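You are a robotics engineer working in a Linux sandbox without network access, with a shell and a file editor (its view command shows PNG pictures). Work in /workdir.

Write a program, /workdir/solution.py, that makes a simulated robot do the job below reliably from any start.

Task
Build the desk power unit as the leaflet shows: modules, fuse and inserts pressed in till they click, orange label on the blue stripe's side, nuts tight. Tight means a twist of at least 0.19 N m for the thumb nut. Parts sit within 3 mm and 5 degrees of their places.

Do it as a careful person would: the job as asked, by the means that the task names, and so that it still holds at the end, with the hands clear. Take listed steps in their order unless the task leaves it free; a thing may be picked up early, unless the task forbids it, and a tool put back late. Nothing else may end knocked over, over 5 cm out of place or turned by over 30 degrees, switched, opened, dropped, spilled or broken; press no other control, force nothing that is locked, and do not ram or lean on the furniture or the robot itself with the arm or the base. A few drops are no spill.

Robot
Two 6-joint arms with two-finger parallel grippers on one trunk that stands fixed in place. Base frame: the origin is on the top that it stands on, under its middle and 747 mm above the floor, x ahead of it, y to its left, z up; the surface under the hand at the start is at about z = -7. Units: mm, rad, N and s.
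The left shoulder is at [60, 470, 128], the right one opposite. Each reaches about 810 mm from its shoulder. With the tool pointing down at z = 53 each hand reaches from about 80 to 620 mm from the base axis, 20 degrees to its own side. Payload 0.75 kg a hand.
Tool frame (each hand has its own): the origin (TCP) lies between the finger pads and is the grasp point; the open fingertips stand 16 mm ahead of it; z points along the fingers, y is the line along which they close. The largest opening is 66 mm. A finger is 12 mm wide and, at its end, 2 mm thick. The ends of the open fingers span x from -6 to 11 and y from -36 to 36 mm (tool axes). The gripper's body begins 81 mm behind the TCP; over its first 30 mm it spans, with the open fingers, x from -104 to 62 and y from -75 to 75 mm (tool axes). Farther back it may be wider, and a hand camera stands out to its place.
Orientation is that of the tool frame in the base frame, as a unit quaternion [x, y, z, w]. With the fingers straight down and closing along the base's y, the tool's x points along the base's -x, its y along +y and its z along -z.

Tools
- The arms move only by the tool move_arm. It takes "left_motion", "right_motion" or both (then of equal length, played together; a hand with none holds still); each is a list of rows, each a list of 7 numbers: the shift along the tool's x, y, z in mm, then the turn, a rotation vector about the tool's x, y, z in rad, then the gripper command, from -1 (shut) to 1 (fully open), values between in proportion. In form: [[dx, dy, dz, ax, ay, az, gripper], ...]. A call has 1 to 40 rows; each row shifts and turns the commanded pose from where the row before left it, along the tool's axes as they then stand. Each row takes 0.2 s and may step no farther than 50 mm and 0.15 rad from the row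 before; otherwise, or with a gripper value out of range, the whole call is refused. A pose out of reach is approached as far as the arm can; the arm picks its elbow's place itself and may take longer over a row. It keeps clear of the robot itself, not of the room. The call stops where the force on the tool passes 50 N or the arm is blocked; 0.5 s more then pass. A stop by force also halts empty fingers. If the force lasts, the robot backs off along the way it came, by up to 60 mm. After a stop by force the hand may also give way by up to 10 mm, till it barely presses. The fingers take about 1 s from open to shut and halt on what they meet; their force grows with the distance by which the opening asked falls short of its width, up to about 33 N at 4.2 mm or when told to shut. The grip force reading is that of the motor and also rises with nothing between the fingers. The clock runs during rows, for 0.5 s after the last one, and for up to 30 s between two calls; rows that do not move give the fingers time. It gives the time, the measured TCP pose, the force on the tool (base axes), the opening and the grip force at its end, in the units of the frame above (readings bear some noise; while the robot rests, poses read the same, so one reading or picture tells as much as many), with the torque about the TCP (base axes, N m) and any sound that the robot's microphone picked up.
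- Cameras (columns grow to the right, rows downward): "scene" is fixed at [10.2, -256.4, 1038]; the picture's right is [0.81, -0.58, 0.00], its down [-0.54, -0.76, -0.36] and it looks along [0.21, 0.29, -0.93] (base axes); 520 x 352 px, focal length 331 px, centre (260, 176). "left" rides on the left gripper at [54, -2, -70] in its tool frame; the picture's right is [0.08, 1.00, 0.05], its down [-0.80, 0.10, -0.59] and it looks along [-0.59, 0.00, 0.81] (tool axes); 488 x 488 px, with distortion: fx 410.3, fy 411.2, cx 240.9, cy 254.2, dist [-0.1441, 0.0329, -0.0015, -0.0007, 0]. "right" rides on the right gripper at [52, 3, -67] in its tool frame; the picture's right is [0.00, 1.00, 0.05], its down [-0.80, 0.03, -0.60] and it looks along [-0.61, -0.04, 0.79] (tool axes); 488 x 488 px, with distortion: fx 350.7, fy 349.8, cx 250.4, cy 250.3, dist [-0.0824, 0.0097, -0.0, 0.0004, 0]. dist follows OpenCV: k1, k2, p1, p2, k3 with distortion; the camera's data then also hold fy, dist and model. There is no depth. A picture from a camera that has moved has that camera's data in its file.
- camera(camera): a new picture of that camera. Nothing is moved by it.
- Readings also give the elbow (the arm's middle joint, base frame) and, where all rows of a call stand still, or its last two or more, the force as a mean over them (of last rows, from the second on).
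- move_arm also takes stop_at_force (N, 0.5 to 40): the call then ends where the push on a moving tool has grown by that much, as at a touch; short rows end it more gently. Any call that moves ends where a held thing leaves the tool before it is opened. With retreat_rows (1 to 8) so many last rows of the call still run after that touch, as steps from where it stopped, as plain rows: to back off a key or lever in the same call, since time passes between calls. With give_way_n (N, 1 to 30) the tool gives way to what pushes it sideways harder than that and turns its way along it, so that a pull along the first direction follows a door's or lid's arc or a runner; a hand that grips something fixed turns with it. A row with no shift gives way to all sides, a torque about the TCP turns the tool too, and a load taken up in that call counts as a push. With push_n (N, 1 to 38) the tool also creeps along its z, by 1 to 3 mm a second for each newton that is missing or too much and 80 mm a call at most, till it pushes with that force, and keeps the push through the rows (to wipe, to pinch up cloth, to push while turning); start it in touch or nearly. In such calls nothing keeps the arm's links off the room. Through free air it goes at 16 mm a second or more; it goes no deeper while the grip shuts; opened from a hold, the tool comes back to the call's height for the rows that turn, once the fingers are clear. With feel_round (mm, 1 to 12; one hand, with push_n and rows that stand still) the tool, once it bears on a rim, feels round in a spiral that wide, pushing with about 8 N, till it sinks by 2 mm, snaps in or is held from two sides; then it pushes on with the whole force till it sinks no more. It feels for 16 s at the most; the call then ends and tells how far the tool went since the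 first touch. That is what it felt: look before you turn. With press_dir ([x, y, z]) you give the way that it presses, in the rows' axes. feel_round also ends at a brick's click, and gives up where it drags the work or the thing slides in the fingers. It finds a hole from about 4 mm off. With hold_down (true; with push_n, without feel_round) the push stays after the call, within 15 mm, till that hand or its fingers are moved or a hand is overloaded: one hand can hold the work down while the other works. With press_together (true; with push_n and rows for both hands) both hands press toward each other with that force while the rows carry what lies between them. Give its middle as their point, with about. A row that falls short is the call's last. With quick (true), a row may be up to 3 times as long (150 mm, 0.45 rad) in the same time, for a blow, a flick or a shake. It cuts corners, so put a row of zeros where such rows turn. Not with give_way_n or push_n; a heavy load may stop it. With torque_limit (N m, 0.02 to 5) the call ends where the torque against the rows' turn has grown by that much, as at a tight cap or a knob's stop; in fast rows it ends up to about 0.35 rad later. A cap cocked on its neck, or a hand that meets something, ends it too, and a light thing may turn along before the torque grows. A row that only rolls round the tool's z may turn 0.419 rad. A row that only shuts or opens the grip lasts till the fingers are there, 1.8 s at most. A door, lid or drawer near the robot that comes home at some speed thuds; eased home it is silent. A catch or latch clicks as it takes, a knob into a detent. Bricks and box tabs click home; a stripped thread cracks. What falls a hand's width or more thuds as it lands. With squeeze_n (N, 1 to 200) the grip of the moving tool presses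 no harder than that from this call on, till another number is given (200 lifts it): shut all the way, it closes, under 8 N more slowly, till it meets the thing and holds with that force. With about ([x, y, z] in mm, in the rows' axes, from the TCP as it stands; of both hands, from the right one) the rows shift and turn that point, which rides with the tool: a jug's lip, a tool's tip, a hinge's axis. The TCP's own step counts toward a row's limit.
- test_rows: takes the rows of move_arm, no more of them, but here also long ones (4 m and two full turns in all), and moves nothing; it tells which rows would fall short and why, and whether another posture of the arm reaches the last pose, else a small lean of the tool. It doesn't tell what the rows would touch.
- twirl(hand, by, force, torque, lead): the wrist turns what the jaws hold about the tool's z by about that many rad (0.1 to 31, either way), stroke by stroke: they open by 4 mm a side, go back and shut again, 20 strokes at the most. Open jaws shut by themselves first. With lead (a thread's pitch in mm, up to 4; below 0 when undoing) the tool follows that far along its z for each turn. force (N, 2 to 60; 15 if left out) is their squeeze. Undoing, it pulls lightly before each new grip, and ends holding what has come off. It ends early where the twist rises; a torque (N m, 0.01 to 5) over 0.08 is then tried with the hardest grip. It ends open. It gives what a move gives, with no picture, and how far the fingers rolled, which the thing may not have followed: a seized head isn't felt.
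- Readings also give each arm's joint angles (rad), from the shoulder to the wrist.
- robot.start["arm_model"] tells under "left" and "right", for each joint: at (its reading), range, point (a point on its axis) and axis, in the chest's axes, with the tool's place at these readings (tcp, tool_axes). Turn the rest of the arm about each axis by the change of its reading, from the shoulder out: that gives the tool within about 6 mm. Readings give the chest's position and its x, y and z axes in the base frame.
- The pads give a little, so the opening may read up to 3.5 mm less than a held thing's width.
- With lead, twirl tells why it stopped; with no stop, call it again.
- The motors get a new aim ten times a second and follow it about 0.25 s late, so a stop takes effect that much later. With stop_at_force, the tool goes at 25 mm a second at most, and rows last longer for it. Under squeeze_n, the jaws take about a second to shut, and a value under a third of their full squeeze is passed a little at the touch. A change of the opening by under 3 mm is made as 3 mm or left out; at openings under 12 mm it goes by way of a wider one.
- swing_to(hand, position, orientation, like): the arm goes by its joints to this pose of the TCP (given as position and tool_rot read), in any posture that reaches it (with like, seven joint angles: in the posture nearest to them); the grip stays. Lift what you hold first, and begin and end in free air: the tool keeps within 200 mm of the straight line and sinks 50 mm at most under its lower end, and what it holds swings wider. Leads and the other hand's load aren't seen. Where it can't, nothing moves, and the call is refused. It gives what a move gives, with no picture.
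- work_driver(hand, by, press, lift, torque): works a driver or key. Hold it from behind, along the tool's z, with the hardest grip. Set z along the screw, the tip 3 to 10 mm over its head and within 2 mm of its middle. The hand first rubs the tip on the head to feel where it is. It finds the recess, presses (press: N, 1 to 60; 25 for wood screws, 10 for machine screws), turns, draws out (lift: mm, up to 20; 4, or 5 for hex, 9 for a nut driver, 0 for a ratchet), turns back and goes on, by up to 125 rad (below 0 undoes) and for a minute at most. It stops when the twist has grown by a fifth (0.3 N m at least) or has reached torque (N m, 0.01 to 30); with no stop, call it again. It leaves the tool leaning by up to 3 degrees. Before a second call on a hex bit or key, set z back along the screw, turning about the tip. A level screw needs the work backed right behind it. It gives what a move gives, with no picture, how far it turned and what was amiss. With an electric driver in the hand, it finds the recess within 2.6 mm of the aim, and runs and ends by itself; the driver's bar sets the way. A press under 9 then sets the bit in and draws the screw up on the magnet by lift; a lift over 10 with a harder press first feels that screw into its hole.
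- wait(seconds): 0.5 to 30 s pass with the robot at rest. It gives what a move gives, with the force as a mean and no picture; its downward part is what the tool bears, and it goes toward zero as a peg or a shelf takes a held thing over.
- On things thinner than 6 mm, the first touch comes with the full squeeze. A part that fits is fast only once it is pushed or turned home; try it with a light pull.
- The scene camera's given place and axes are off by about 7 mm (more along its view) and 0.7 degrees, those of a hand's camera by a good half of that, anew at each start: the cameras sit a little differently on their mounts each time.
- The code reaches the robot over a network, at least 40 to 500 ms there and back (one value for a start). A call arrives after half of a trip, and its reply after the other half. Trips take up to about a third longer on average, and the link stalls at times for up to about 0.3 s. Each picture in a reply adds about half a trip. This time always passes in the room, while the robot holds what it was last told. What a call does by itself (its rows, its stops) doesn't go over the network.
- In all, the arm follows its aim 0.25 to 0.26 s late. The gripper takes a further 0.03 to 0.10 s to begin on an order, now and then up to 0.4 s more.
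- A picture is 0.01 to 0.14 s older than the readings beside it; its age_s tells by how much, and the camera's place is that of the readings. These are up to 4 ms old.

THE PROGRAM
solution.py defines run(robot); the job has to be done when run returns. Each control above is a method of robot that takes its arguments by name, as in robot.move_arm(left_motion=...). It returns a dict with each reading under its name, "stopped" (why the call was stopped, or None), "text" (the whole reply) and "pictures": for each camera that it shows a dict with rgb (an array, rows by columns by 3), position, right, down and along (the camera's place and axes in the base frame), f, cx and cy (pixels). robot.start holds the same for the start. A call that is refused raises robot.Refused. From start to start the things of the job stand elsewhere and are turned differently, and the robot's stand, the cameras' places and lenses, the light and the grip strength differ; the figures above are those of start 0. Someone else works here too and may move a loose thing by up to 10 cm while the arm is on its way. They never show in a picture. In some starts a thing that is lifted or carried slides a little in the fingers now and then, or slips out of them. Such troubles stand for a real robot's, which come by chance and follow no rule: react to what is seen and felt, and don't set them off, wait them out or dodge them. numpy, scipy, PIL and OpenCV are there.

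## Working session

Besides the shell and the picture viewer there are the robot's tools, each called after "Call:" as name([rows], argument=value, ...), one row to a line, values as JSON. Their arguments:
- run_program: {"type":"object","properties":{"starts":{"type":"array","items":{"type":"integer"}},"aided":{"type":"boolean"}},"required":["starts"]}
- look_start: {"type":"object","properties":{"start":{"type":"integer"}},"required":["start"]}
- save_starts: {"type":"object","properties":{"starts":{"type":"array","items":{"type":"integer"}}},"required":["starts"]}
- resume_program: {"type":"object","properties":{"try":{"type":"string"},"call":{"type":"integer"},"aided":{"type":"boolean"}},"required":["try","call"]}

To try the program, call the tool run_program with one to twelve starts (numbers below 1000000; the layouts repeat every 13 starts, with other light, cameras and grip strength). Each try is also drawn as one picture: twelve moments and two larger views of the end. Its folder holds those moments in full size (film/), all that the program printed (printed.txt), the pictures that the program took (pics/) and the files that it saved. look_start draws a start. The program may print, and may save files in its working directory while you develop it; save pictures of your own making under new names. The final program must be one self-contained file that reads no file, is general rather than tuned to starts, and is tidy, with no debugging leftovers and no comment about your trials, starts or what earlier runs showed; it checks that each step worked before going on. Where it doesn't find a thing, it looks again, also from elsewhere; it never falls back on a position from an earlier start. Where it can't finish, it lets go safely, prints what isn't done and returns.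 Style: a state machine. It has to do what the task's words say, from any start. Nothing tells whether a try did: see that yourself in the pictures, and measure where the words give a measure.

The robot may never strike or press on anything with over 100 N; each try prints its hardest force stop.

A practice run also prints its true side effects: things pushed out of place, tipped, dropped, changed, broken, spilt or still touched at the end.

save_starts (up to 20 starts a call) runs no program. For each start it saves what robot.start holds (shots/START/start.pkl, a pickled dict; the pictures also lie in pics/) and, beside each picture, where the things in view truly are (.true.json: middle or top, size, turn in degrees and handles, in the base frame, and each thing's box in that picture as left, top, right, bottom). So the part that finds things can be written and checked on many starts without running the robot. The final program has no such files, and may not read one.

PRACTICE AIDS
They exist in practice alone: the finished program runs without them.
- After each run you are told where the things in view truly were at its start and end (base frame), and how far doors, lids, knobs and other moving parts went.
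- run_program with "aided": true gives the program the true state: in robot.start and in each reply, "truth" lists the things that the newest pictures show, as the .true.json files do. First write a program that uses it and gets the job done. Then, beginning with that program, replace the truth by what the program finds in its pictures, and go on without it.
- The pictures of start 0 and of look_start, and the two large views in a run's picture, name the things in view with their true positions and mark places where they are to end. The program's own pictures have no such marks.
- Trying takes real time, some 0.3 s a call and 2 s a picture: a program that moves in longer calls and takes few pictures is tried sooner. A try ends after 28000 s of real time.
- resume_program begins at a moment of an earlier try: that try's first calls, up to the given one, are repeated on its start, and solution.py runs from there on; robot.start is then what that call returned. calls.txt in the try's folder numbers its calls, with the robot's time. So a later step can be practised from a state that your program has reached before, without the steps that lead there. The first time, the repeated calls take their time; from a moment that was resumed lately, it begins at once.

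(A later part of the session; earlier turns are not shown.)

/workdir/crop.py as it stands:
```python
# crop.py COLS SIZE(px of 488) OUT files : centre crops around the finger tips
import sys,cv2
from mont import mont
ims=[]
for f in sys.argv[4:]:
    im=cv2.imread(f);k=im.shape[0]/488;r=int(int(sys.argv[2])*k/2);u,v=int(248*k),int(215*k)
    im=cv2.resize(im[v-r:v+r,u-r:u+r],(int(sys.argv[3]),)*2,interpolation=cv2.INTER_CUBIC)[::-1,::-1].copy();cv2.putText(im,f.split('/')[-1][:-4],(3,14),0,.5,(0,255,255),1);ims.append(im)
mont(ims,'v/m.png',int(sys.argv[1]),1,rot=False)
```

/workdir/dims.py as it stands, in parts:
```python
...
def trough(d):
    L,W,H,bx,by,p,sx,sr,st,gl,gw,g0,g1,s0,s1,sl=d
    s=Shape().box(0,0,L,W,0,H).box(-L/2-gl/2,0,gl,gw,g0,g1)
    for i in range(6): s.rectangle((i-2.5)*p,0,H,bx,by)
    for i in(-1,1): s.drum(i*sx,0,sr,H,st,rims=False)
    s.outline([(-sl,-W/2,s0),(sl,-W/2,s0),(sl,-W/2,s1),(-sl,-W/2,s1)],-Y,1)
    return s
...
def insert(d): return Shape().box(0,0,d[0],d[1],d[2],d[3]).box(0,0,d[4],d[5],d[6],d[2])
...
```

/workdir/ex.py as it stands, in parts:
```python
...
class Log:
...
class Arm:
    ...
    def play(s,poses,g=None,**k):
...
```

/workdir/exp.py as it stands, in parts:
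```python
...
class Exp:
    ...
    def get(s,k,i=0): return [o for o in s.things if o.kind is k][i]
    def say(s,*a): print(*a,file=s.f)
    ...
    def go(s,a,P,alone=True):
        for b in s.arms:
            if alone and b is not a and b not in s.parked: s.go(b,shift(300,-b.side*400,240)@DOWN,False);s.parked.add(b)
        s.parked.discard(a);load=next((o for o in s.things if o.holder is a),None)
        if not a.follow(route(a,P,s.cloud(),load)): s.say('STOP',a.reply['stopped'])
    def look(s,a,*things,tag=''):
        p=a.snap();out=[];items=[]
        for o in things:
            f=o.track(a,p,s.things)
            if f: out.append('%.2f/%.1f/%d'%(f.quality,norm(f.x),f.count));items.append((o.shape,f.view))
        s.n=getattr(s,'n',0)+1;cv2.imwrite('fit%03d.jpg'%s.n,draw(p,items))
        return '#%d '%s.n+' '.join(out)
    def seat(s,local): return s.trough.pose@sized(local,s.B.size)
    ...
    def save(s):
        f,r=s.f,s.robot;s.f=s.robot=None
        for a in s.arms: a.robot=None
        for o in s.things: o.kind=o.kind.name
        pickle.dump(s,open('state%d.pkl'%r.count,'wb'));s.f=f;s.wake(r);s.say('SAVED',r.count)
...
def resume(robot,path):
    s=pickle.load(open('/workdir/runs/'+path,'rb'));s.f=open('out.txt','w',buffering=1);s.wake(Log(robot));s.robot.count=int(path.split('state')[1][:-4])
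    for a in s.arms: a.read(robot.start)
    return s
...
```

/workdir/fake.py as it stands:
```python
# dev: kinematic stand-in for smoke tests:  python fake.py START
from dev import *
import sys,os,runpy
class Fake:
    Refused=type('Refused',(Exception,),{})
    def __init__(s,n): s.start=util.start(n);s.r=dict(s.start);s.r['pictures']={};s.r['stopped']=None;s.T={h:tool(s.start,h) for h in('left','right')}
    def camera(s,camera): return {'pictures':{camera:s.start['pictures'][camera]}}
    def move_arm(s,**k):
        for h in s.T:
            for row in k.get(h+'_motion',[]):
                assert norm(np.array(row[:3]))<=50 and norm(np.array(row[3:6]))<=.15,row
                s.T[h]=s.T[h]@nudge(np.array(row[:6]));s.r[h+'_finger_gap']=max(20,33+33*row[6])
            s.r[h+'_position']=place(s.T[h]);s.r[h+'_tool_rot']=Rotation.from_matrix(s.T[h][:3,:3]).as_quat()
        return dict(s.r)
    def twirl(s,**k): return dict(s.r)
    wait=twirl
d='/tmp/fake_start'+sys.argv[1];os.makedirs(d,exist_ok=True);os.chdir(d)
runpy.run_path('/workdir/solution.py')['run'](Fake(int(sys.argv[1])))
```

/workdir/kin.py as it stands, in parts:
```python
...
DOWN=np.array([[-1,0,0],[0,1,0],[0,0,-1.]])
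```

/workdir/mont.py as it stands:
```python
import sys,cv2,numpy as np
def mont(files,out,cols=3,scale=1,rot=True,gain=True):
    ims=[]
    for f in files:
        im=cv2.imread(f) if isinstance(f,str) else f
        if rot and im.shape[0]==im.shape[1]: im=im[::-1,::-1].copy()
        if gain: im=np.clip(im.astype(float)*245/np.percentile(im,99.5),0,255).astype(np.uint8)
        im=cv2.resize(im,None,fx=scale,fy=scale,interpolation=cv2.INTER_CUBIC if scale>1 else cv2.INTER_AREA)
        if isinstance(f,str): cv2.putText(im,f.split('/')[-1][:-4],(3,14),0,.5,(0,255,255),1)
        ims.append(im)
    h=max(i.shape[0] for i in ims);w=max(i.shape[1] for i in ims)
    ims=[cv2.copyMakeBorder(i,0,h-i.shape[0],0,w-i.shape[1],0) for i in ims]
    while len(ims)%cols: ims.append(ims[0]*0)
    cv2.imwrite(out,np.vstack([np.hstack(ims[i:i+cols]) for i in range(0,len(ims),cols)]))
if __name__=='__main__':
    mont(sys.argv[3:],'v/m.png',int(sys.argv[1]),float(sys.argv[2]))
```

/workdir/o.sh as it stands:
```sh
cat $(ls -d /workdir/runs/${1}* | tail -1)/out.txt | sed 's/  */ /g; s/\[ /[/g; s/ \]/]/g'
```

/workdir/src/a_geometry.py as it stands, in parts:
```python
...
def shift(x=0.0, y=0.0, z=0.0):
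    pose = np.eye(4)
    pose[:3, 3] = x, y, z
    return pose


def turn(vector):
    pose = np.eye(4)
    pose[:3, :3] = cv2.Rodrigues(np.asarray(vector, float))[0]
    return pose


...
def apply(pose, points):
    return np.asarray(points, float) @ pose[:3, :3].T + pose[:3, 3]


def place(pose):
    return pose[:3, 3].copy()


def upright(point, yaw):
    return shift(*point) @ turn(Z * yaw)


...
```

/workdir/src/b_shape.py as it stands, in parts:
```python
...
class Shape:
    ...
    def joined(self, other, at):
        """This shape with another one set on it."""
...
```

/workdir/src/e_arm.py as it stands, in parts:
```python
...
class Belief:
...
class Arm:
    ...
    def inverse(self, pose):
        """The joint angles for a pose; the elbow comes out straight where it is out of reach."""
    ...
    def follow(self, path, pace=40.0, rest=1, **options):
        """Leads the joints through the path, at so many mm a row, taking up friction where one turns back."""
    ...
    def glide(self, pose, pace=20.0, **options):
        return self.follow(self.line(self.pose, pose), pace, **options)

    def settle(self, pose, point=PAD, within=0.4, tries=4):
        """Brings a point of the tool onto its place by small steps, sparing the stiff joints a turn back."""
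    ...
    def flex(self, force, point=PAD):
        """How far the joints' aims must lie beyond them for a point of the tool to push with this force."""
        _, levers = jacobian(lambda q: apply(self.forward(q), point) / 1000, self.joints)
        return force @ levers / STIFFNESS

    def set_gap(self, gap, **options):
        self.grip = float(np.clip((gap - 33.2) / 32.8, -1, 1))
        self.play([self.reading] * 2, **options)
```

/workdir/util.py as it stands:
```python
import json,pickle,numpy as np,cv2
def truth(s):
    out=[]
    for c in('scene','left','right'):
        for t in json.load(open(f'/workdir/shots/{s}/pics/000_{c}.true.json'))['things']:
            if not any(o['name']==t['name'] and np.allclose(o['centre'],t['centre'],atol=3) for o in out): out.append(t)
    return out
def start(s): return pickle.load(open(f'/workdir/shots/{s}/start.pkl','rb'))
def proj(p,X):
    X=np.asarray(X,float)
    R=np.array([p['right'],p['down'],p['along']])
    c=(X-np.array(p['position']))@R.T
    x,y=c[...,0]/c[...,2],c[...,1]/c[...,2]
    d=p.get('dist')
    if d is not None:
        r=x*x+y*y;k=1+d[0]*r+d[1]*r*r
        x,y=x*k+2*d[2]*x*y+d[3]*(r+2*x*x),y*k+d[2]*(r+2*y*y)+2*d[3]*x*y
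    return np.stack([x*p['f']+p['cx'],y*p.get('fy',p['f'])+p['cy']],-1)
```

```bash
cd /workdir && sh o.sh 019 | cut -c1-900; ls runs/019_start0 runs/019_start0/film runs/019_start0/pics | head -70; tail -15 runs/019_start0/calls.txt; ls runs/*.png 2>/dev/null | tail -3
```

```text
[0.57 0.12 15.6] [0.4 -1. 12.46] [-1.2 -0.6 2.]
 feel #58 0.73/0.7/43 0.79/1.4/338 [0.29 -0.29 4.43] [-0.29 -0.16 4.35 0.4 0.62 0.24] [-0.36 -0.27 7.35] ['the right tool went since the first touch: [0.0, -0.9, -0.4]']
[([367.0, -23.0, 25.0], -91.0, 0), ([365.0, -180.0, 56.0], -6.0, 0)]
SAVED 457
['time: 877.7', 'fingers rolled: 3.997', 'strokes: 5'] 65.7 0.93 [367.9 -178.1 77.1] [2.16 1.62 -1.31] [([368.0, -23.0, 25.0], -91.0, 0), ([365.0, -180.0, 56.0], 98.0, 0)]
['time: 960.1', 'fingers rolled: 3.997', 'strokes: 5'] 66.0 0.95 [368.2 -179.1 64.8] [3.46 3.41 0.44] [([370.0, -22.0, 25.0], -90.0, 0), ([370.0, -180.0, 55.0], -129.0, 0)]
['time: 1016.2', 'fingers rolled: 3.997', 'strokes: 4'] 66.0 1.77 [369.4 -180.2 68.2] [5.29 4.32 0.63] [([369.0, -24.0, 25.0], -90.0, 0), ([368.0, -181.0, 54.0], -22.0, 0)]
['time: 1063.7', 'fingers rolled: 0.873', 'strokes: 1', 'stopped: the grip shut on nothing'] 41.2 2.79 [374.2 -178. 60.7] [2.17 0.06 -0.29] [([367.0, -24.0, 25.0], -91.0, 0), ([364.0, -181.0, 54.0], -75.0, 0)]
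runs/019_start0:
calls.txt
film
film.png
fit058.jpg
log.pkl
out.txt
pics
printed.txt
solution.py
state457.pkl

runs/019_start0/film:
00_792s.png
01_792s.png
02_878s.png
03_878s.png
04_878s.png
05_960s.png
06_960s.png
07_1016s.png
08_1016s.png
09_1016s.png
10_1064s.png
11_1064s.png

runs/019_start0/pics:
507_right.json
507_right.png
514_right.json
514_right.png
515_right.json
515_right.png
518_right.json
518_right.png
521_right.json
521_right.png
524_right.json
524_right.png
526_right.json
526_right.png
451 796.0 s move_arm
452 797.4 s move_arm
453 798.8 s move_arm
454 801.0 s move_arm
455 819.1 s move_arm
456 819.2 s camera
457 820.0 s camera
458 877.7 s twirl
459 877.8 s camera
460 960.1 s twirl
461 960.2 s camera
462 1016.2 s twirl
463 1016.3 s camera
464 1063.7 s twirl
465 1063.8 s camera
```

View /workdir/start0/pics/000_scene.png

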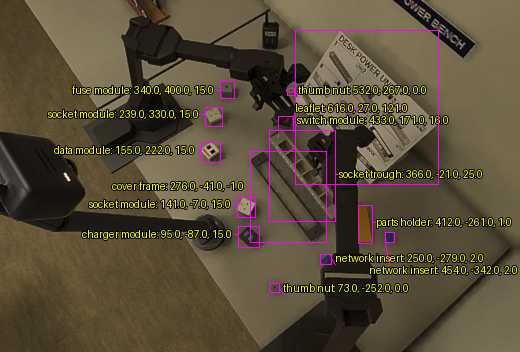

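```bash
cd /workdir
cat > solution.py <<'E'
import sys; sys.path.insert(0,'/workdir')
from exp import *
def run(robot):
    s=resume(robot,'019_start0/state457.pkl')
    o=s.get(NUT,1);a=o.holder;b=[x for x in s.arms if x is not a][0];local=shift(STUD_X,0,RIM+FRAME_TOP)
    def tru(): return [(t['centre'],t['yaw']) for t in s.robot.camera(camera=a.name)['truth'] if t['name'] in('thumb nut','socket trough') and t['centre'][2]>10]
    def txt(): return [l for l in a.reply['text'].splitlines() if not l.startswith(('left','right','chest','stops so'))]
    def roll(by,step,**k):
        n=int(np.ceil(abs(by)/step));return a.play([turn(Z*t) for t in np.linspace(0,by,n+1)],**k)
    def rel(): return place(inv(a.pose)@s.seat(local@shift(z=9)))
    b.set_gap(40)
    def hold(): return s.seat(shift(-STUD_X,0,RIM+FRAME_TOP))@turn(Z*np.pi)@DOWN@shift(-3,0,-15.6)
    s.parked.add(a)
    s.go(b,shift(z=50)@hold());s.say(s.look(b,s.trough));b.glide(shift(z=20)@hold());s.say(s.look(b,s.trough));b.glide(shift(z=0)@hold(),3)
    b.follow([b.joints+b.flex(-Z*10)],3,rest=3);s.say('hold',b.force,place(inv(hold())@b.pose))
    s.things.remove(o);o.holder=None
    for i in range(8):
        a.set_gap(36);roll(-2.95-a.side*a.angles[5],.41);e=rel();q=s.look(a,s.trough);s.say('back',q,e,rel(),a.angles[5])
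        P=shift(*(place(s.seat(local@shift(z=10.5)))-apply(a.pose,(0,0,10.5))))@a.pose
        a.settle(P,np.array([0,0,10.5]),within=.9);s.say(' set',rel())
        a.set_gap(0);g=a.gap;ok=roll(2.95-a.side*a.angles[5],.3,torque_limit=.12);e=rel();q=s.look(a,s.trough)
        s.say(' turn',g,q,e,rel(),a.angles[5],a.reply[a.name+'_ft_torque'],a.force,txt(),tru())
        if not ok: break
    s.save()
    for i in range(10):
        roll(.03,.01,torque_limit=.5);s.say(a.angles[5].round(3),a.reply[a.name+'_ft_torque'],a.gap,txt(),tru())
E
```

```text
(no output)
```

Call:
resume_program(try="019_start0", call=457, aided=true)

```text
start 0: the program ran to its end; ended at 937 s after 76 calls; force stops 0; side effects: unit frame is still touched; unit nut1 is still touched; picture: runs/020_start0/film.png
truly, at the start (base frame, mm): socket trough middle [366.0, -21.0, 25.0], turned -91.0 degrees; cover frame middle [276.0, -41.0, -1.0], turned -90.0 degrees; switch module middle [433.0, 171.0, 16.0], turned -51.0 degrees; fuse module middle [340.0, 400.0, 15.0], turned 49.0 degrees; socket module middle [239.0, 330.0, 15.0], turned 171.0 degrees; socket module middle [141.0, -7.0, 15.0], turned 27.0 degrees; data module middle [155.0, 222.0, 15.0], turned -85.0 degrees; charger module middle [95.0, -87.0, 15.0], turned -168.0 degrees; fuse carrier middle [443.0, -106.0, 2.0], turned -71.0 degrees; network insert middle [250.0, -279.0, 2.0], turned 4.0 degrees; network insert middle [454.0, -342.0, 2.0], turned -122.0 degrees; thumb nut middle [532.0, 267.0, 0.0], turned -74.0 degrees; thumb nut middle [73.0, -252.0, 0.0], turned -60.0 degrees; parts holder middle [412.0, -261.0, 1.0], turned -124.0 degrees; leaflet middle [616.0, 27.0, 121.0], turned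 -90.0 degrees
truly, at the end (base frame, mm): socket trough middle [368.0, -23.0, 25.0], turned -91.0 degrees; cover frame middle [368.0, -28.0, 39.0], turned 89.0 degrees; switch module middle [369.0, 86.0, 26.0], turned -91.0 degrees; fuse module middle [368.0, 40.0, 24.0], turned 89.0 degrees; socket module middle [368.0, -5.0, 24.0], turned -91.0 degrees; socket module middle [367.0, -50.0, 24.0], turned 89.0 degrees; data module middle [367.0, -95.0, 24.0], turned -91.0 degrees; charger module middle [366.0, -140.0, 24.0], turned 89.0 degrees; network insert middle [370.0, -103.0, 57.0], turned -92.0 degrees; thumb nut middle [532.0, 267.0, 0.0], turned -74.0 degrees; thumb nut middle [365.0, -180.0, 51.0], turned -53.0 degrees; parts holder middle [412.0, -261.0, 1.0], turned -124.0 degrees; leaflet middle [616.0, 27.0, 121.0], turned -90.0 degrees; two-way radio middle [599.0, 486.0, 79.0], turned -41.0 degrees
```

```bash
cd /workdir && sh o.sh 020 | cut -c1-400
```

```text
#59 0.78/1.3/190
#60 0.75/1.1/220
hold [-0.4 0.96 17.42] [-0.37 -0.48 -1.44]
back #61 0.48/1.5/372 [1.95 -1.15 10.69] [1.87 0.24 9.69] -2.9383778143633688
 set [-0.15 0.34 12.4]
 turn 23.2 #62 0.51/1.3/370 [0.47 -0.94 12.7] [-0.28 0.09 11.84] 2.9510361082452197 [-0.25, -0.05, -0.02] [0.3 0.5 2.6] ['time: 850.5'] [([367.0, -23.0, 25.0], -91.0), ([365.0, -180.0, 55.0], 18.0)]
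back #63 0.50/3.0/387 [-0.02 -0.92 13.06] [-1.65 -1.06 12.91] -2.9354261789667566
 set [-0.06 0.37 12.76]
 turn 24.2 #64 0.56/1.8/352 [3.01 0.08 12.11] [1.65 -0.8 13.01] 2.9364615771618703 [-0.07, -0.28, 0.04] [-3.5 -3.9 -0.7] ['time: 867.8'] [([367.0, -23.0, 25.0], -91.0), ([364.0, -180.0, 54.0], 43.0)]
back #65 0.49/0.9/387 [0.98 -0.6 12.02] [-0.25 -0.02 11.35] -2.9386600882940033
 set [-0.25 -0.02 11.35]
 turn 24.2 #66 0.56/1.6/364 [1.12 -0.34 11.89] [-0.05 -0.83 12.88] 2.9409582173670197 [-0.14, -0.08, 0.0] [-1.8 -0.5 -0.2] ['time: 880.9'] [([367.0, -23.0, 25.0], -91.0), ([363.0, -180.0, 54.0], 61.0)]
back #67 0.49/3.5/375 [1.12 -0.01 12.] [1.06 0.32 11.33] -2.937509796168269
 set [-0.12 0.56 12.65]
 turn 23.6 #68 0.56/1.5/379 [-1.46 -1.23 13.07] [-1.62 -0.99 14.22] 2.9466606552464354 [-0.23, -0.12, -0.03] [0.8 0.1 -0.5] ['time: 897.0'] [([367.0, -23.0, 25.0], -91.0), ([365.0, -180.0, 53.0], 88.0)]
back #69 0.53/2.3/398 [-1.24 0.13 13.13] [-0.36 1.55 11.96] -2.9382012556577424
 set [-0.47 0.64 12.01]
 turn 24.5 #70 0.51/2.0/376 [2.45 3.92 12.9] [-1.12 0.03 12.45] 2.9421765111559184 [-0.18, -0.12, -0.01] [0.4 -0.4 0.2] ['time: 912.0'] [([367.0, -23.0, 25.0], -91.0), ([364.0, -180.0, 52.0], 110.0)]
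back #71 0.54/2.3/379 [1.91 1.16 12.94] [-0.65 -0.24 11.74] -2.9348194133865073
 set [-0.65 -0.24 11.74]
 turn 23.6 #72 0.67/3.6/318 [-2.09 -1.85 12.64] [-0.97 -0.3 12.05] -0.31522294463768236 [0.03, -0.15, -0.38] [-2.1 -0.7 0.] ['time: 923.3', 'stopped in row 11 (right hand): the torque grew by the amount asked; the commanded pose is now the measured one'] [([368.0, -23.0, 25.0], -91.0), ([365.0, -180.0, 51.0], -50.0)]
SAVED 513
-0.325 [0.0, 0.33, -0.02] 23.2 ['time: 925.3'] [([368.0, -23.0, 25.0], -91.0), ([365.0, -180.0, 51.0], -49.0)]
-0.32 [-0.02, -0.06, 0.21] 23.2 ['time: 926.6'] [([368.0, -23.0, 25.0], -91.0), ([365.0, -180.0, 51.0], -49.0)]
-0.299 [0.05, -0.09, 0.26] 23.2 ['time: 928.0'] [([368.0, -23.0, 25.0], -91.0), ([365.0, -180.0, 51.0], -49.0)]
-0.274 [0.02, -0.05, 0.32] 23.2 ['time: 929.2'] [([368.0, -23.0, 25.0], -91.0), ([365.0, -180.0, 51.0], -50.0)]
-0.25 [0.07, -0.1, 0.35] 23.2 ['time: 930.6'] [([368.0, -23.0, 25.0], -91.0), ([365.0, -180.0, 51.0], -50.0)]
-0.222 [0.07, -0.1, 0.36] 23.2 ['time: 931.9'] [([368.0, -23.0, 25.0], -91.0), ([365.0, -180.0, 51.0], -50.0)]
-0.195 [0.06, -0.1, 0.38] 23.2 ['time: 933.2'] [([368.0, -23.0, 25.0], -91.0), ([365.0, -180.0, 51.0], -51.0)]
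-0.171 [0.16, -0.07, 0.44] 23.2 ['time: 934.5'] [([368.0, -23.0, 25.0], -91.0), ([365.0, -180.0, 51.0], -52.0)]
-0.142 [0.13, -0.11, 0.47] 23.6 ['time: 936.0'] [([368.0, -23.0, 25.0], -91.0), ([365.0, -180.0, 51.0], -52.0)]
-0.111 [0.11, -0.25, 0.48] 23.6 ['time: 937.3'] [([368.0, -23.0, 25.0], -91.0), ([365.0, -180.0, 51.0], -53.0)]
```

```bash
cd /workdir
cat > solution.py <<'E'
import sys; sys.path.insert(0,'/workdir')
from exp import *
def run(robot):
    s=resume(robot,'020_start0/state513.pkl')
    a=s.arms[1]
    def tru(): return [(t['centre'],t['yaw']) for t in s.robot.camera(camera=a.name)['truth'] if t['name'] in('thumb nut','socket trough') and t['centre'][2]>10]
    def txt(): return [l for l in a.reply['text'].splitlines() if not l.startswith(('left','right','chest','stops so'))]
    def roll(by,step,**k):
        n=int(np.ceil(abs(by)/step));return a.play([turn(Z*t) for t in np.linspace(0,by,n+1)],**k)
    for i in range(12):
        roll(.09,.03);s.say(a.angles[5].round(3),a.reply[a.name+'_ft_torque'],a.gap,txt(),tru())
    a.set_gap(36);s.say(tru());a.set_gap(0,squeeze_n=8)
    for i in range(4):
        roll(.09,.03);s.say(a.angles[5].round(3),a.reply[a.name+'_ft_torque'],a.gap,txt(),tru())
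    a.set_gap(36);s.say(tru());a.set_gap(0,squeeze_n=200)
    for i in range(8):
        roll(-.04,.02);s.say(a.angles[5].round(3),a.reply[a.name+'_ft_torque'],a.gap,txt(),tru())
E
```

```text
(no output)
```

Call:
resume_program(try="020_start0", call=513, aided=true)

```text
start 0: the program ran to its end; ended at 961 s after 54 calls; force stops 0; side effects: unit frame is still touched; unit nut1 is still touched; picture: runs/021_start0/film.png
truly, at the start (base frame, mm): socket trough middle [366.0, -21.0, 25.0], turned -91.0 degrees; cover frame middle [276.0, -41.0, -1.0], turned -90.0 degrees; switch module middle [433.0, 171.0, 16.0], turned -51.0 degrees; fuse module middle [340.0, 400.0, 15.0], turned 49.0 degrees; socket module middle [239.0, 330.0, 15.0], turned 171.0 degrees; socket module middle [141.0, -7.0, 15.0], turned 27.0 degrees; data module middle [155.0, 222.0, 15.0], turned -85.0 degrees; charger module middle [95.0, -87.0, 15.0], turned -168.0 degrees; fuse carrier middle [443.0, -106.0, 2.0], turned -71.0 degrees; network insert middle [250.0, -279.0, 2.0], turned 4.0 degrees; network insert middle [454.0, -342.0, 2.0], turned -122.0 degrees; thumb nut middle [532.0, 267.0, 0.0], turned -74.0 degrees; thumb nut middle [73.0, -252.0, 0.0], turned -60.0 degrees; parts holder middle [412.0, -261.0, 1.0], turned -124.0 degrees; leaflet middle [616.0, 27.0, 121.0], turned -90.0 degrees
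truly, at the end (base frame, mm): socket trough middle [370.0, -23.0, 25.0], turned -90.0 degrees; cover frame middle [371.0, -28.0, 39.0], turned 90.0 degrees; switch module middle [370.0, 86.0, 26.0], turned -90.0 degrees; fuse module middle [370.0, 40.0, 24.0], turned 90.0 degrees; socket module middle [370.0, -5.0, 24.0], turned -90.0 degrees; socket module middle [370.0, -50.0, 24.0], turned 90.0 degrees; data module middle [370.0, -95.0, 24.0], turned -90.0 degrees; charger module middle [370.0, -140.0, 24.0], turned 90.0 degrees; network insert middle [373.0, -103.0, 57.0], turned -91.0 degrees; thumb nut middle [532.0, 267.0, 0.0], turned -74.0 degrees; thumb nut middle [370.0, -180.0, 51.0], turned -58.0 degrees; parts holder middle [412.0, -261.0, 1.0], turned -124.0 degrees; leaflet middle [616.0, 27.0, 121.0], turned -90.0 degrees; two-way radio middle [599.0, 486.0, 79.0], turned -41.0 degrees
```

```bash
cd /workdir && sh o.sh 021 | cut -c1-200; cat runs/011_start1/solution.py
```

```text
-0.298 [0.0, -0.07, 0.23] 23.2 ['time: 925.4'] [([368.0, -23.0, 25.0], -91.0), ([365.0, -180.0, 51.0], -49.0)]
-0.223 [0.08, -0.02, 0.37] 23.2 ['time: 926.7'] [([368.0, -23.0, 25.0], -91.0), ([365.0, -180.0, 51.0], -50.0)]
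-0.145 [0.2, -0.19, 0.47] 23.6 ['time: 928.0'] [([368.0, -23.0, 25.0], -91.0), ([365.0, -180.0, 51.0], -52.0)]
-0.052 [-0.12, -0.06, 0.49] 23.9 ['time: 929.3'] [([368.0, -23.0, 25.0], -91.0), ([365.0, -180.0, 51.0], -52.0)]
0.046 [0.05, -0.04, 0.44] 24.2 ['time: 930.6'] [([368.0, -23.0, 25.0], -91.0), ([365.0, -180.0, 51.0], -53.0)]
0.157 [0.08, -0.24, 0.26] 23.9 ['time: 931.9'] [([368.0, -23.0, 25.0], -91.0), ([365.0, -180.0, 51.0], -54.0)]
0.247 [0.04, -0.23, 0.28] 23.2 ['time: 933.2'] [([368.0, -23.0, 25.0], -91.0), ([365.0, -180.0, 51.0], -54.0)]
0.317 [-0.03, -0.1, 0.47] 22.9 ['time: 934.5'] [([368.0, -23.0, 25.0], -91.0), ([366.0, -180.0, 51.0], -54.0)]
0.403 [-0.02, 0.17, 0.4] 23.2 ['time: 936.1'] [([368.0, -23.0, 25.0], -91.0), ([366.0, -180.0, 51.0], -55.0)]
0.516 [-0.34, 0.16, 0.18] 22.6 ['time: 937.4'] [([370.0, -23.0, 25.0], -90.0), ([369.0, -180.0, 51.0], -55.0)]
0.609 [-0.31, 0.12, 0.25] 22.6 ['time: 938.7'] [([370.0, -23.0, 25.0], -90.0), ([370.0, -180.0, 51.0], -60.0)]
0.692 [0.06, -0.19, 0.25] 22.6 ['time: 940.0'] [([370.0, -23.0, 25.0], -90.0), ([370.0, -180.0, 51.0], -64.0)]
[([370.0, -23.0, 25.0], -90.0), ([370.0, -180.0, 51.0], -64.0)]
0.815 [0.13, 0.1, 0.0] 22.3 ['time: 944.7'] [([370.0, -23.0, 25.0], -90.0), ([370.0, -180.0, 51.0], -64.0)]
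0.898 [0.03, 0.08, 0.0] 21.7 ['time: 946.1'] [([370.0, -23.0, 25.0], -90.0), ([370.0, -180.0, 51.0], -64.0)]
0.986 [-0.09, 0.13, 0.04] 21.1 ['time: 947.9'] [([370.0, -23.0, 25.0], -90.0), ([370.0, -180.0, 51.0], -64.0)]
1.075 [-0.03, 0.23, 0.1] 20.5 ['time: 949.2'] [([370.0, -23.0, 25.0], -90.0), ([370.0, -180.0, 51.0], -64.0)]
[([370.0, -23.0, 25.0], -90.0), ([370.0, -180.0, 51.0], -64.0)]
1.043 [0.18, -0.05, -0.02] 21.7 ['time: 952.5'] [([369.0, -23.0, 25.0], -90.0), ([369.0, -181.0, 51.0], -64.0)]
1.007 [0.21, -0.11, -0.03] 21.4 ['time: 953.6'] [([370.0, -23.0, 25.0], -90.0), ([369.0, -181.0, 51.0], -64.0)]
0.973 [0.24, -0.12, -0.07] 21.1 ['time: 954.7'] [([370.0, -23.0, 25.0], -90.0), ([370.0, -180.0, 51.0], -64.0)]
0.938 [0.29, -0.1, -0.13] 20.8 ['time: 955.9'] [([370.0, -23.0, 25.0], -90.0), ([370.0, -180.0, 51.0], -64.0)]
0.903 [0.21, -0.11, -0.2] 20.5 ['time: 957.0'] [([370.0, -23.0, 25.0], -90.0), ([370.0, -180.0, 51.0], -64.0)]
0.866 [-0.2, 0.12, -0.15] 20.5 ['time: 958.1'] [([370.0, -23.0, 25.0], -90.0), ([370.0, -180.0, 51.0], -63.0)]
0.826 [0.07, -0.12, -0.17] 20.5 ['time: 959.2'] [([370.0, -23.0, 25.0], -90.0), ([370.0, -180.0, 51.0], -60.0)]
0.784 [0.09, -0.13, -0.21] 20.5 ['time: 960.4'] [([370.0, -23.0, 25.0], -90.0), ([370.0, -180.0, 51.0], -58.0)]
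import sys; sys.path.insert(0,'/workdir')
from dev import *
from ex import Log
VIEWS=[(330,200,90),(300,60,0),(250,40,180),(200,200,-90),(280,330,-180),(330,430,-90),(300,400,0),(450,200,0),(500,350,90),(480,450,0)]
def run(robot):
    robot=Log(robot);t0=time.time()
    A=[Arm(robot,h) for h in('left','right')]
    f=open('out.txt','w');rng=np.random.default_rng(1)
    a=A[1];a.follow([a.inverse(shift(300,-400,240)@DOWN)])
    for a in A:
        for x,y,yaw in [VIEWS[i] for i in(1,0,2,4,3,5,6,7,8,9)]:
            P=upright((x,-a.side*y,240),a.side*yaw*DEG)@DOWN
            a.follow([a.inverse(P)]);print('view',a.slack(P).round(2),unnudge(inv(P)@a.reading)*[1,1,1,57,57,57],a.reply['stopped'],file=f)
            robot.camera(camera=a.name)
        a.follow([a.inverse(shift(300,-a.side*400,240)@DOWN)])
    robot.camera(camera='scene')
    P0=shift(360,-60,130)@DOWN;a.follow([a.inverse(P0)])
    for i in range(5):
        P=shift(*rng.normal(0,2,3))@P0;o=[]
        for k in range(5):
            a.settle(P,tries=1);e=apply(a.reading,(0,0,10))-apply(P,(0,0,10));o.append('%.1f/%.1f/%.1f'%(norm(e[:2]),e[2],norm(rotvec(inv(P)@a.reading))/DEG))
        print(*o,end=' | down ',file=f)
        P=shift(z=-15)@a.reading;a.follow(a.line(a.reading,P),pace=4);print(apply(a.reading,(0,0,10))-apply(P,(0,0,10)),file=f)
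        a.follow([a.inverse(shift(z=20)@P0),a.inverse(P0)],pace=15)
    print(time.time()-t0,file=f);f.close()
```

```bash
cd /workdir && cat > solution.py <<'E'
import sys; sys.path.insert(0,'/workdir')
from exp import *
def run(robot):
    s=resume(robot,'020_start0/state513.pkl')
    a=s.arms[1];local=shift(STUD_X,0,RIM+FRAME_TOP)
    s.trough.shape=s.trough.shape.joined(NUT.shape,place(local))
    s.say([t for t in s.robot.camera(camera=a.name)['truth'] if t['name'] in('thumb nut',)])
    def tru(): return [(t['centre'],t['yaw']) for t in s.robot.camera(camera=a.name)['truth'] if t['name'] in('thumb nut',) and t['centre'][2]>10]
    def txt(): return [l for l in a.reply['text'].splitlines() if not l.startswith(('left','right','chest','stops so','time'))]
    def roll(by,step,**k):
        n=int(np.ceil(abs(by)/step));return a.play([turn(Z*t) for t in np.linspace(0,by,n+1)],**k)
    def rel(): return place(inv(a.pose)@s.seat(local@shift(z=9)))
    for j in range(5):
        a.set_gap(36);roll(-.35-a.side*a.angles[5],.41)
        for k in range(2):
            q=s.look(a,s.trough)
            P=shift(*(place(s.seat(local@shift(z=9)))-apply(a.pose,PAD)))@a.pose
            a.settle(P,within=.6)
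        s.say(' set',q,rel());a.set_gap(0)
        for i in range(5):
            roll(.07,.035);s.say(a.angles[5].round(3),a.reply[a.name+'_ft_torque'],a.force,a.gap,txt(),tru())
E
```

```text
(no output)
```

Call:
resume_program(try="020_start0", call=513, aided=true)

```text
start 0: the program ran to its end; ended at 988 s after 85 calls; force stops 0; side effects: unit frame is still touched; unit nut1 is still touched; picture: runs/022_start0/film.png
truly, at the start (base frame, mm): socket trough middle [366.0, -21.0, 25.0], turned -91.0 degrees; cover frame middle [276.0, -41.0, -1.0], turned -90.0 degrees; switch module middle [433.0, 171.0, 16.0], turned -51.0 degrees; fuse module middle [340.0, 400.0, 15.0], turned 49.0 degrees; socket module middle [239.0, 330.0, 15.0], turned 171.0 degrees; socket module middle [141.0, -7.0, 15.0], turned 27.0 degrees; data module middle [155.0, 222.0, 15.0], turned -85.0 degrees; charger module middle [95.0, -87.0, 15.0], turned -168.0 degrees; fuse carrier middle [443.0, -106.0, 2.0], turned -71.0 degrees; network insert middle [250.0, -279.0, 2.0], turned 4.0 degrees; network insert middle [454.0, -342.0, 2.0], turned -122.0 degrees; thumb nut middle [532.0, 267.0, 0.0], turned -74.0 degrees; thumb nut middle [73.0, -252.0, 0.0], turned -60.0 degrees; parts holder middle [412.0, -261.0, 1.0], turned -124.0 degrees; leaflet middle [616.0, 27.0, 121.0], turned -90.0 degrees
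truly, at the end (base frame, mm): socket trough middle [368.0, -23.0, 25.0], turned -91.0 degrees; cover frame middle [368.0, -28.0, 39.0], turned 89.0 degrees; switch module middle [369.0, 86.0, 26.0], turned -91.0 degrees; fuse module middle [369.0, 40.0, 24.0], turned 89.0 degrees; socket module middle [368.0, -5.0, 24.0], turned -91.0 degrees; socket module middle [368.0, -50.0, 24.0], turned 89.0 degrees; data module middle [367.0, -95.0, 24.0], turned -91.0 degrees; charger module middle [366.0, -140.0, 24.0], turned 89.0 degrees; thumb nut middle [532.0, 267.0, 0.0], turned -74.0 degrees; thumb nut middle [366.0, -180.0, 51.0], turned -59.0 degrees; parts holder middle [412.0, -261.0, 1.0], turned -124.0 degrees; leaflet middle [616.0, 27.0, 121.0], turned -90.0 degrees; two-way radio middle [599.0, 486.0, 79.0], turned -41.0 degrees
```

```bash
cd /workdir && sh o.sh 022 | cut -c1-300; python crop.py 3 200 400 runs/022_start0/fit07[3-8].jpg
```

```text
[{'name': 'thumb nut', 'centre': [532.0, 267.0, 0.0], 'size': [26.0, 24.0, 14.0], 'yaw': -74.0, 'tilt': 0, 'foot_top_z': [-7.0, 7.0]}, {'name': 'thumb nut', 'centre': [365.0, -180.0, 51.0], 'size': [26.0, 24.0, 14.0], 'yaw': -50.0, 'tilt': 0, 'foot_top_z': [44.0, 58.0]}]
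 set #74 0.61/0.5/399 [2.47 0.07 11.15]
-0.301 [0.01, -0.03, 0.17] [-4.3 -3.9 0.1] 23.6 [] [([365.0, -180.0, 51.0], -49.0)]
-0.248 [0.02, -0.02, 0.38] [-4.2 -4.3 -0.1] 23.6 [] [([365.0, -180.0, 51.0], -50.0)]
-0.192 [0.11, -0.05, 0.47] [-2.9 -3. 0.8] 23.6 [] [([365.0, -180.0, 51.0], -51.0)]
-0.133 [0.04, -0.28, 0.61] [-2.1 -4.4 -0.3] 23.6 [] [([365.0, -180.0, 51.0], -53.0)]
-0.051 [0.07, -0.27, 0.55] [-2.3 -3.9 0.2] 23.9 [] [([365.0, -180.0, 51.0], -55.0)]
 set #76 0.61/0.6/404 [2.7 -0.11 10.38]
-0.305 [-0.09, 0.05, 0.16] [-3.8 -5.2 1.1] 24.2 [] [([365.0, -180.0, 51.0], -56.0)]
-0.228 [-0.09, 0.01, 0.09] [-3.8 -5.9 0.1] 23.6 [] [([365.0, -180.0, 51.0], -56.0)]
-0.174 [-0.08, 0.04, 0.24] [-3.8 -4.9 1.1] 23.6 [] [([365.0, -180.0, 51.0], -56.0)]
-0.117 [-0.02, 0.08, 0.43] [-4.3 -4.8 0.6] 23.6 [] [([365.0, -180.0, 51.0], -56.0)]
-0.06 [-0.04, 0.14, 0.55] [-3.4 -5.5 0.5] 23.6 [] [([365.0, -180.0, 51.0], -57.0)]
 set #78 0.62/0.8/388 [2.74 0.44 11.03]
-0.285 [-0.1, -0.05, 0.25] [-3.3 -3.3 -0.1] 24.2 [] [([366.0, -180.0, 51.0], -57.0)]
-0.201 [-0.06, -0.01, 0.16] [-2.1 -3.1 -1.3] 23.6 [] [([366.0, -180.0, 51.0], -57.0)]
-0.149 [-0.07, 0.09, 0.19] [-1.8 -2.4 -0.2] 23.6 [] [([366.0, -180.0, 51.0], -57.0)]
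-0.1 [-0.02, 0.08, 0.42] [-2.5 -2.9 0.1] 23.6 [] [([366.0, -180.0, 51.0], -57.0)]
-0.037 [0.01, 0.09, 0.57] [-1. -3.6 1.1] 23.6 [] [([366.0, -180.0, 51.0], -58.0)]
 set #80 0.61/0.5/401 [3.13 -0.01 11.58]
-0.312 [-0.02, -0.01, 0.24] [-2.7 -4.3 0.6] 24.2 [] [([366.0, -180.0, 51.0], -58.0)]
-0.241 [0.01, 0.02, 0.17] [-3.4 -3.4 0.7] 23.9 [] [([366.0, -180.0, 51.0], -58.0)]
-0.163 [0.06, -0.12, 0.14] [-5.3 -5.8 -0.1] 23.6 [] [([366.0, -180.0, 51.0], -58.0)]
-0.109 [-0.04, 0.07, 0.29] [-1.8 -3.8 -0.1] 23.2 [] [([366.0, -180.0, 51.0], -58.0)]
-0.059 [-0.02, 0.14, 0.45] [-1.6 -2.3 0.5] 23.6 [] [([366.0, -180.0, 51.0], -58.0)]
 set #82 0.62/0.6/390 [3.13 0.27 11.64]
-0.31 [0.11, -0.11, 0.27] [-3.5 -4.4 0.] 24.2 [] [([366.0, -180.0, 51.0], -58.0)]
-0.233 [0.05, -0.15, 0.14] [-2.9 -3.7 -0.2] 23.9 [] [([366.0, -180.0, 51.0], -59.0)]
-0.158 [-0.11, -0.04, 0.15] [-2.4 -3.2 0.] 23.6 [] [([366.0, -180.0, 51.0], -59.0)]
-0.108 [-0.06, 0.12, 0.27] [-1.9 -3. -0.3] 23.2 [] [([366.0, -180.0, 51.0], -59.0)]
-0.054 [-0.04, 0.09, 0.46] [-1.8 -2.3 0.1] 23.6 [] [([366.0, -180.0, 51.0], -59.0)]
```

View /workdir/v/m.png

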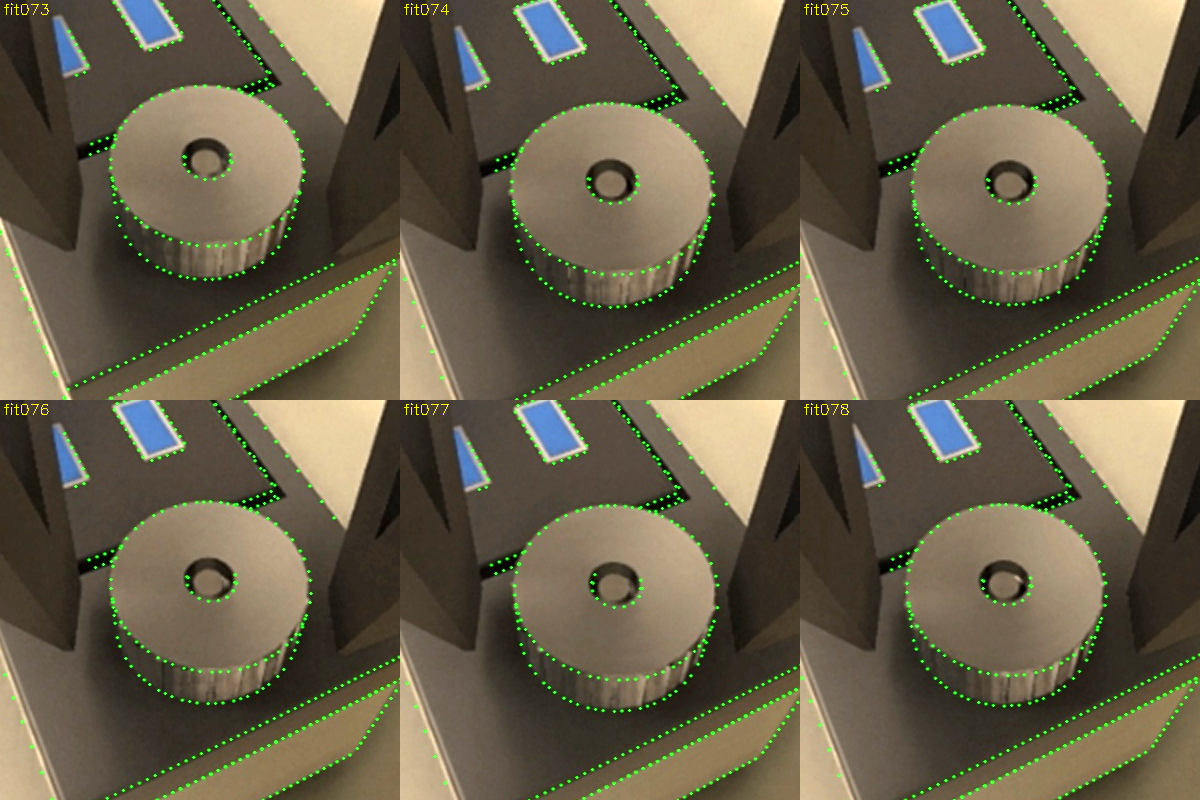

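```bash
cd /workdir
python - <<'E'
import util
for s in range(13):
    T=util.truth(s)
    print(s,[(t['name'][:4],t['centre'],t['size'],t['yaw']) for t in T if t['name'] in('leaflet','two-way radio')],len(T),set(t['name'] for t in T)-set(t['name'] for t in util.truth(0)))
E
```

```text
0 [('leaf', [616.0, 27.0, 121.0], [404.0, 185.0, 255.0], -90.0)] 15 set()
1 [('leaf', [596.0, -23.0, 118.0], [391.0, 180.0, 247.0], -97.0)] 15 set()
2 [('leaf', [632.0, 33.0, 125.0], [402.0, 184.0, 254.0], -96.0)] 15 set()
3 [('leaf', [589.0, -17.0, 126.0], [418.0, 192.0, 264.0], -95.0), ('two-', [641.0, 436.0, 22.0], [56.0, 33.0, 178.0], 52.0)] 16 {'two-way radio'}
4 [('leaf', [542.0, 20.0, 116.0], [395.0, 181.0, 250.0], -100.0)] 13 set()
5 [('leaf', [582.0, -16.0, 135.0], [445.0, 204.0, 281.0], -91.0)] 15 set()
6 [('leaf', [601.0, 63.0, 134.0], [450.0, 206.0, 284.0], -85.0)] 15 set()
7 [('leaf', [616.0, 52.0, 136.0], [453.0, 208.0, 286.0], -96.0)] 15 set()
8 [('leaf', [582.0, -33.0, 131.0], [446.0, 204.0, 282.0], -93.0)] 15 set()
9 [('leaf', [618.0, -14.0, 138.0], [454.0, 208.0, 287.0], -92.0)] 15 set()
10 [('leaf', [629.0, 13.0, 116.0], [399.0, 183.0, 252.0], -95.0)] 15 set()
11 [('leaf', [615.0, -91.0, 140.0], [453.0, 208.0, 286.0], -93.0)] 15 set()
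12 [('leaf', [563.0, -41.0, 128.0], [434.0, 199.0, 274.0], -85.0)] 15 set()
```

```bash
cd /workdir && cat > solution.py <<'E'
import sys; sys.path.insert(0,'/workdir')
from dev import *
from ex import Log
VIEWS=[(300,60,0),(330,200,90),(250,40,180),(280,330,-180),(200,200,-90),(330,430,-90),(300,400,0),(450,200,0),(500,350,90),(480,450,0)]
def run(robot):
    robot=Log(robot);B=Belief()
    A=[Arm(robot,B,h) for h in('left','right')]
    a=A[1];a.follow([a.inverse(shift(300,-400,240)@DOWN)])
    for a in A:
        for x,y,yaw in VIEWS:
            P=upright((x,-a.side*y,240),a.side*yaw*DEG)@DOWN
            a.follow([a.inverse(P)])
            if a.reply['stopped']: print(a.reply['stopped'])
            robot.camera(camera=a.name)
        a.follow([a.inverse(shift(300,-a.side*400,240)@DOWN)])
    robot.camera(camera='scene')
E
python fake.py 0
```

```text
(no output)
```

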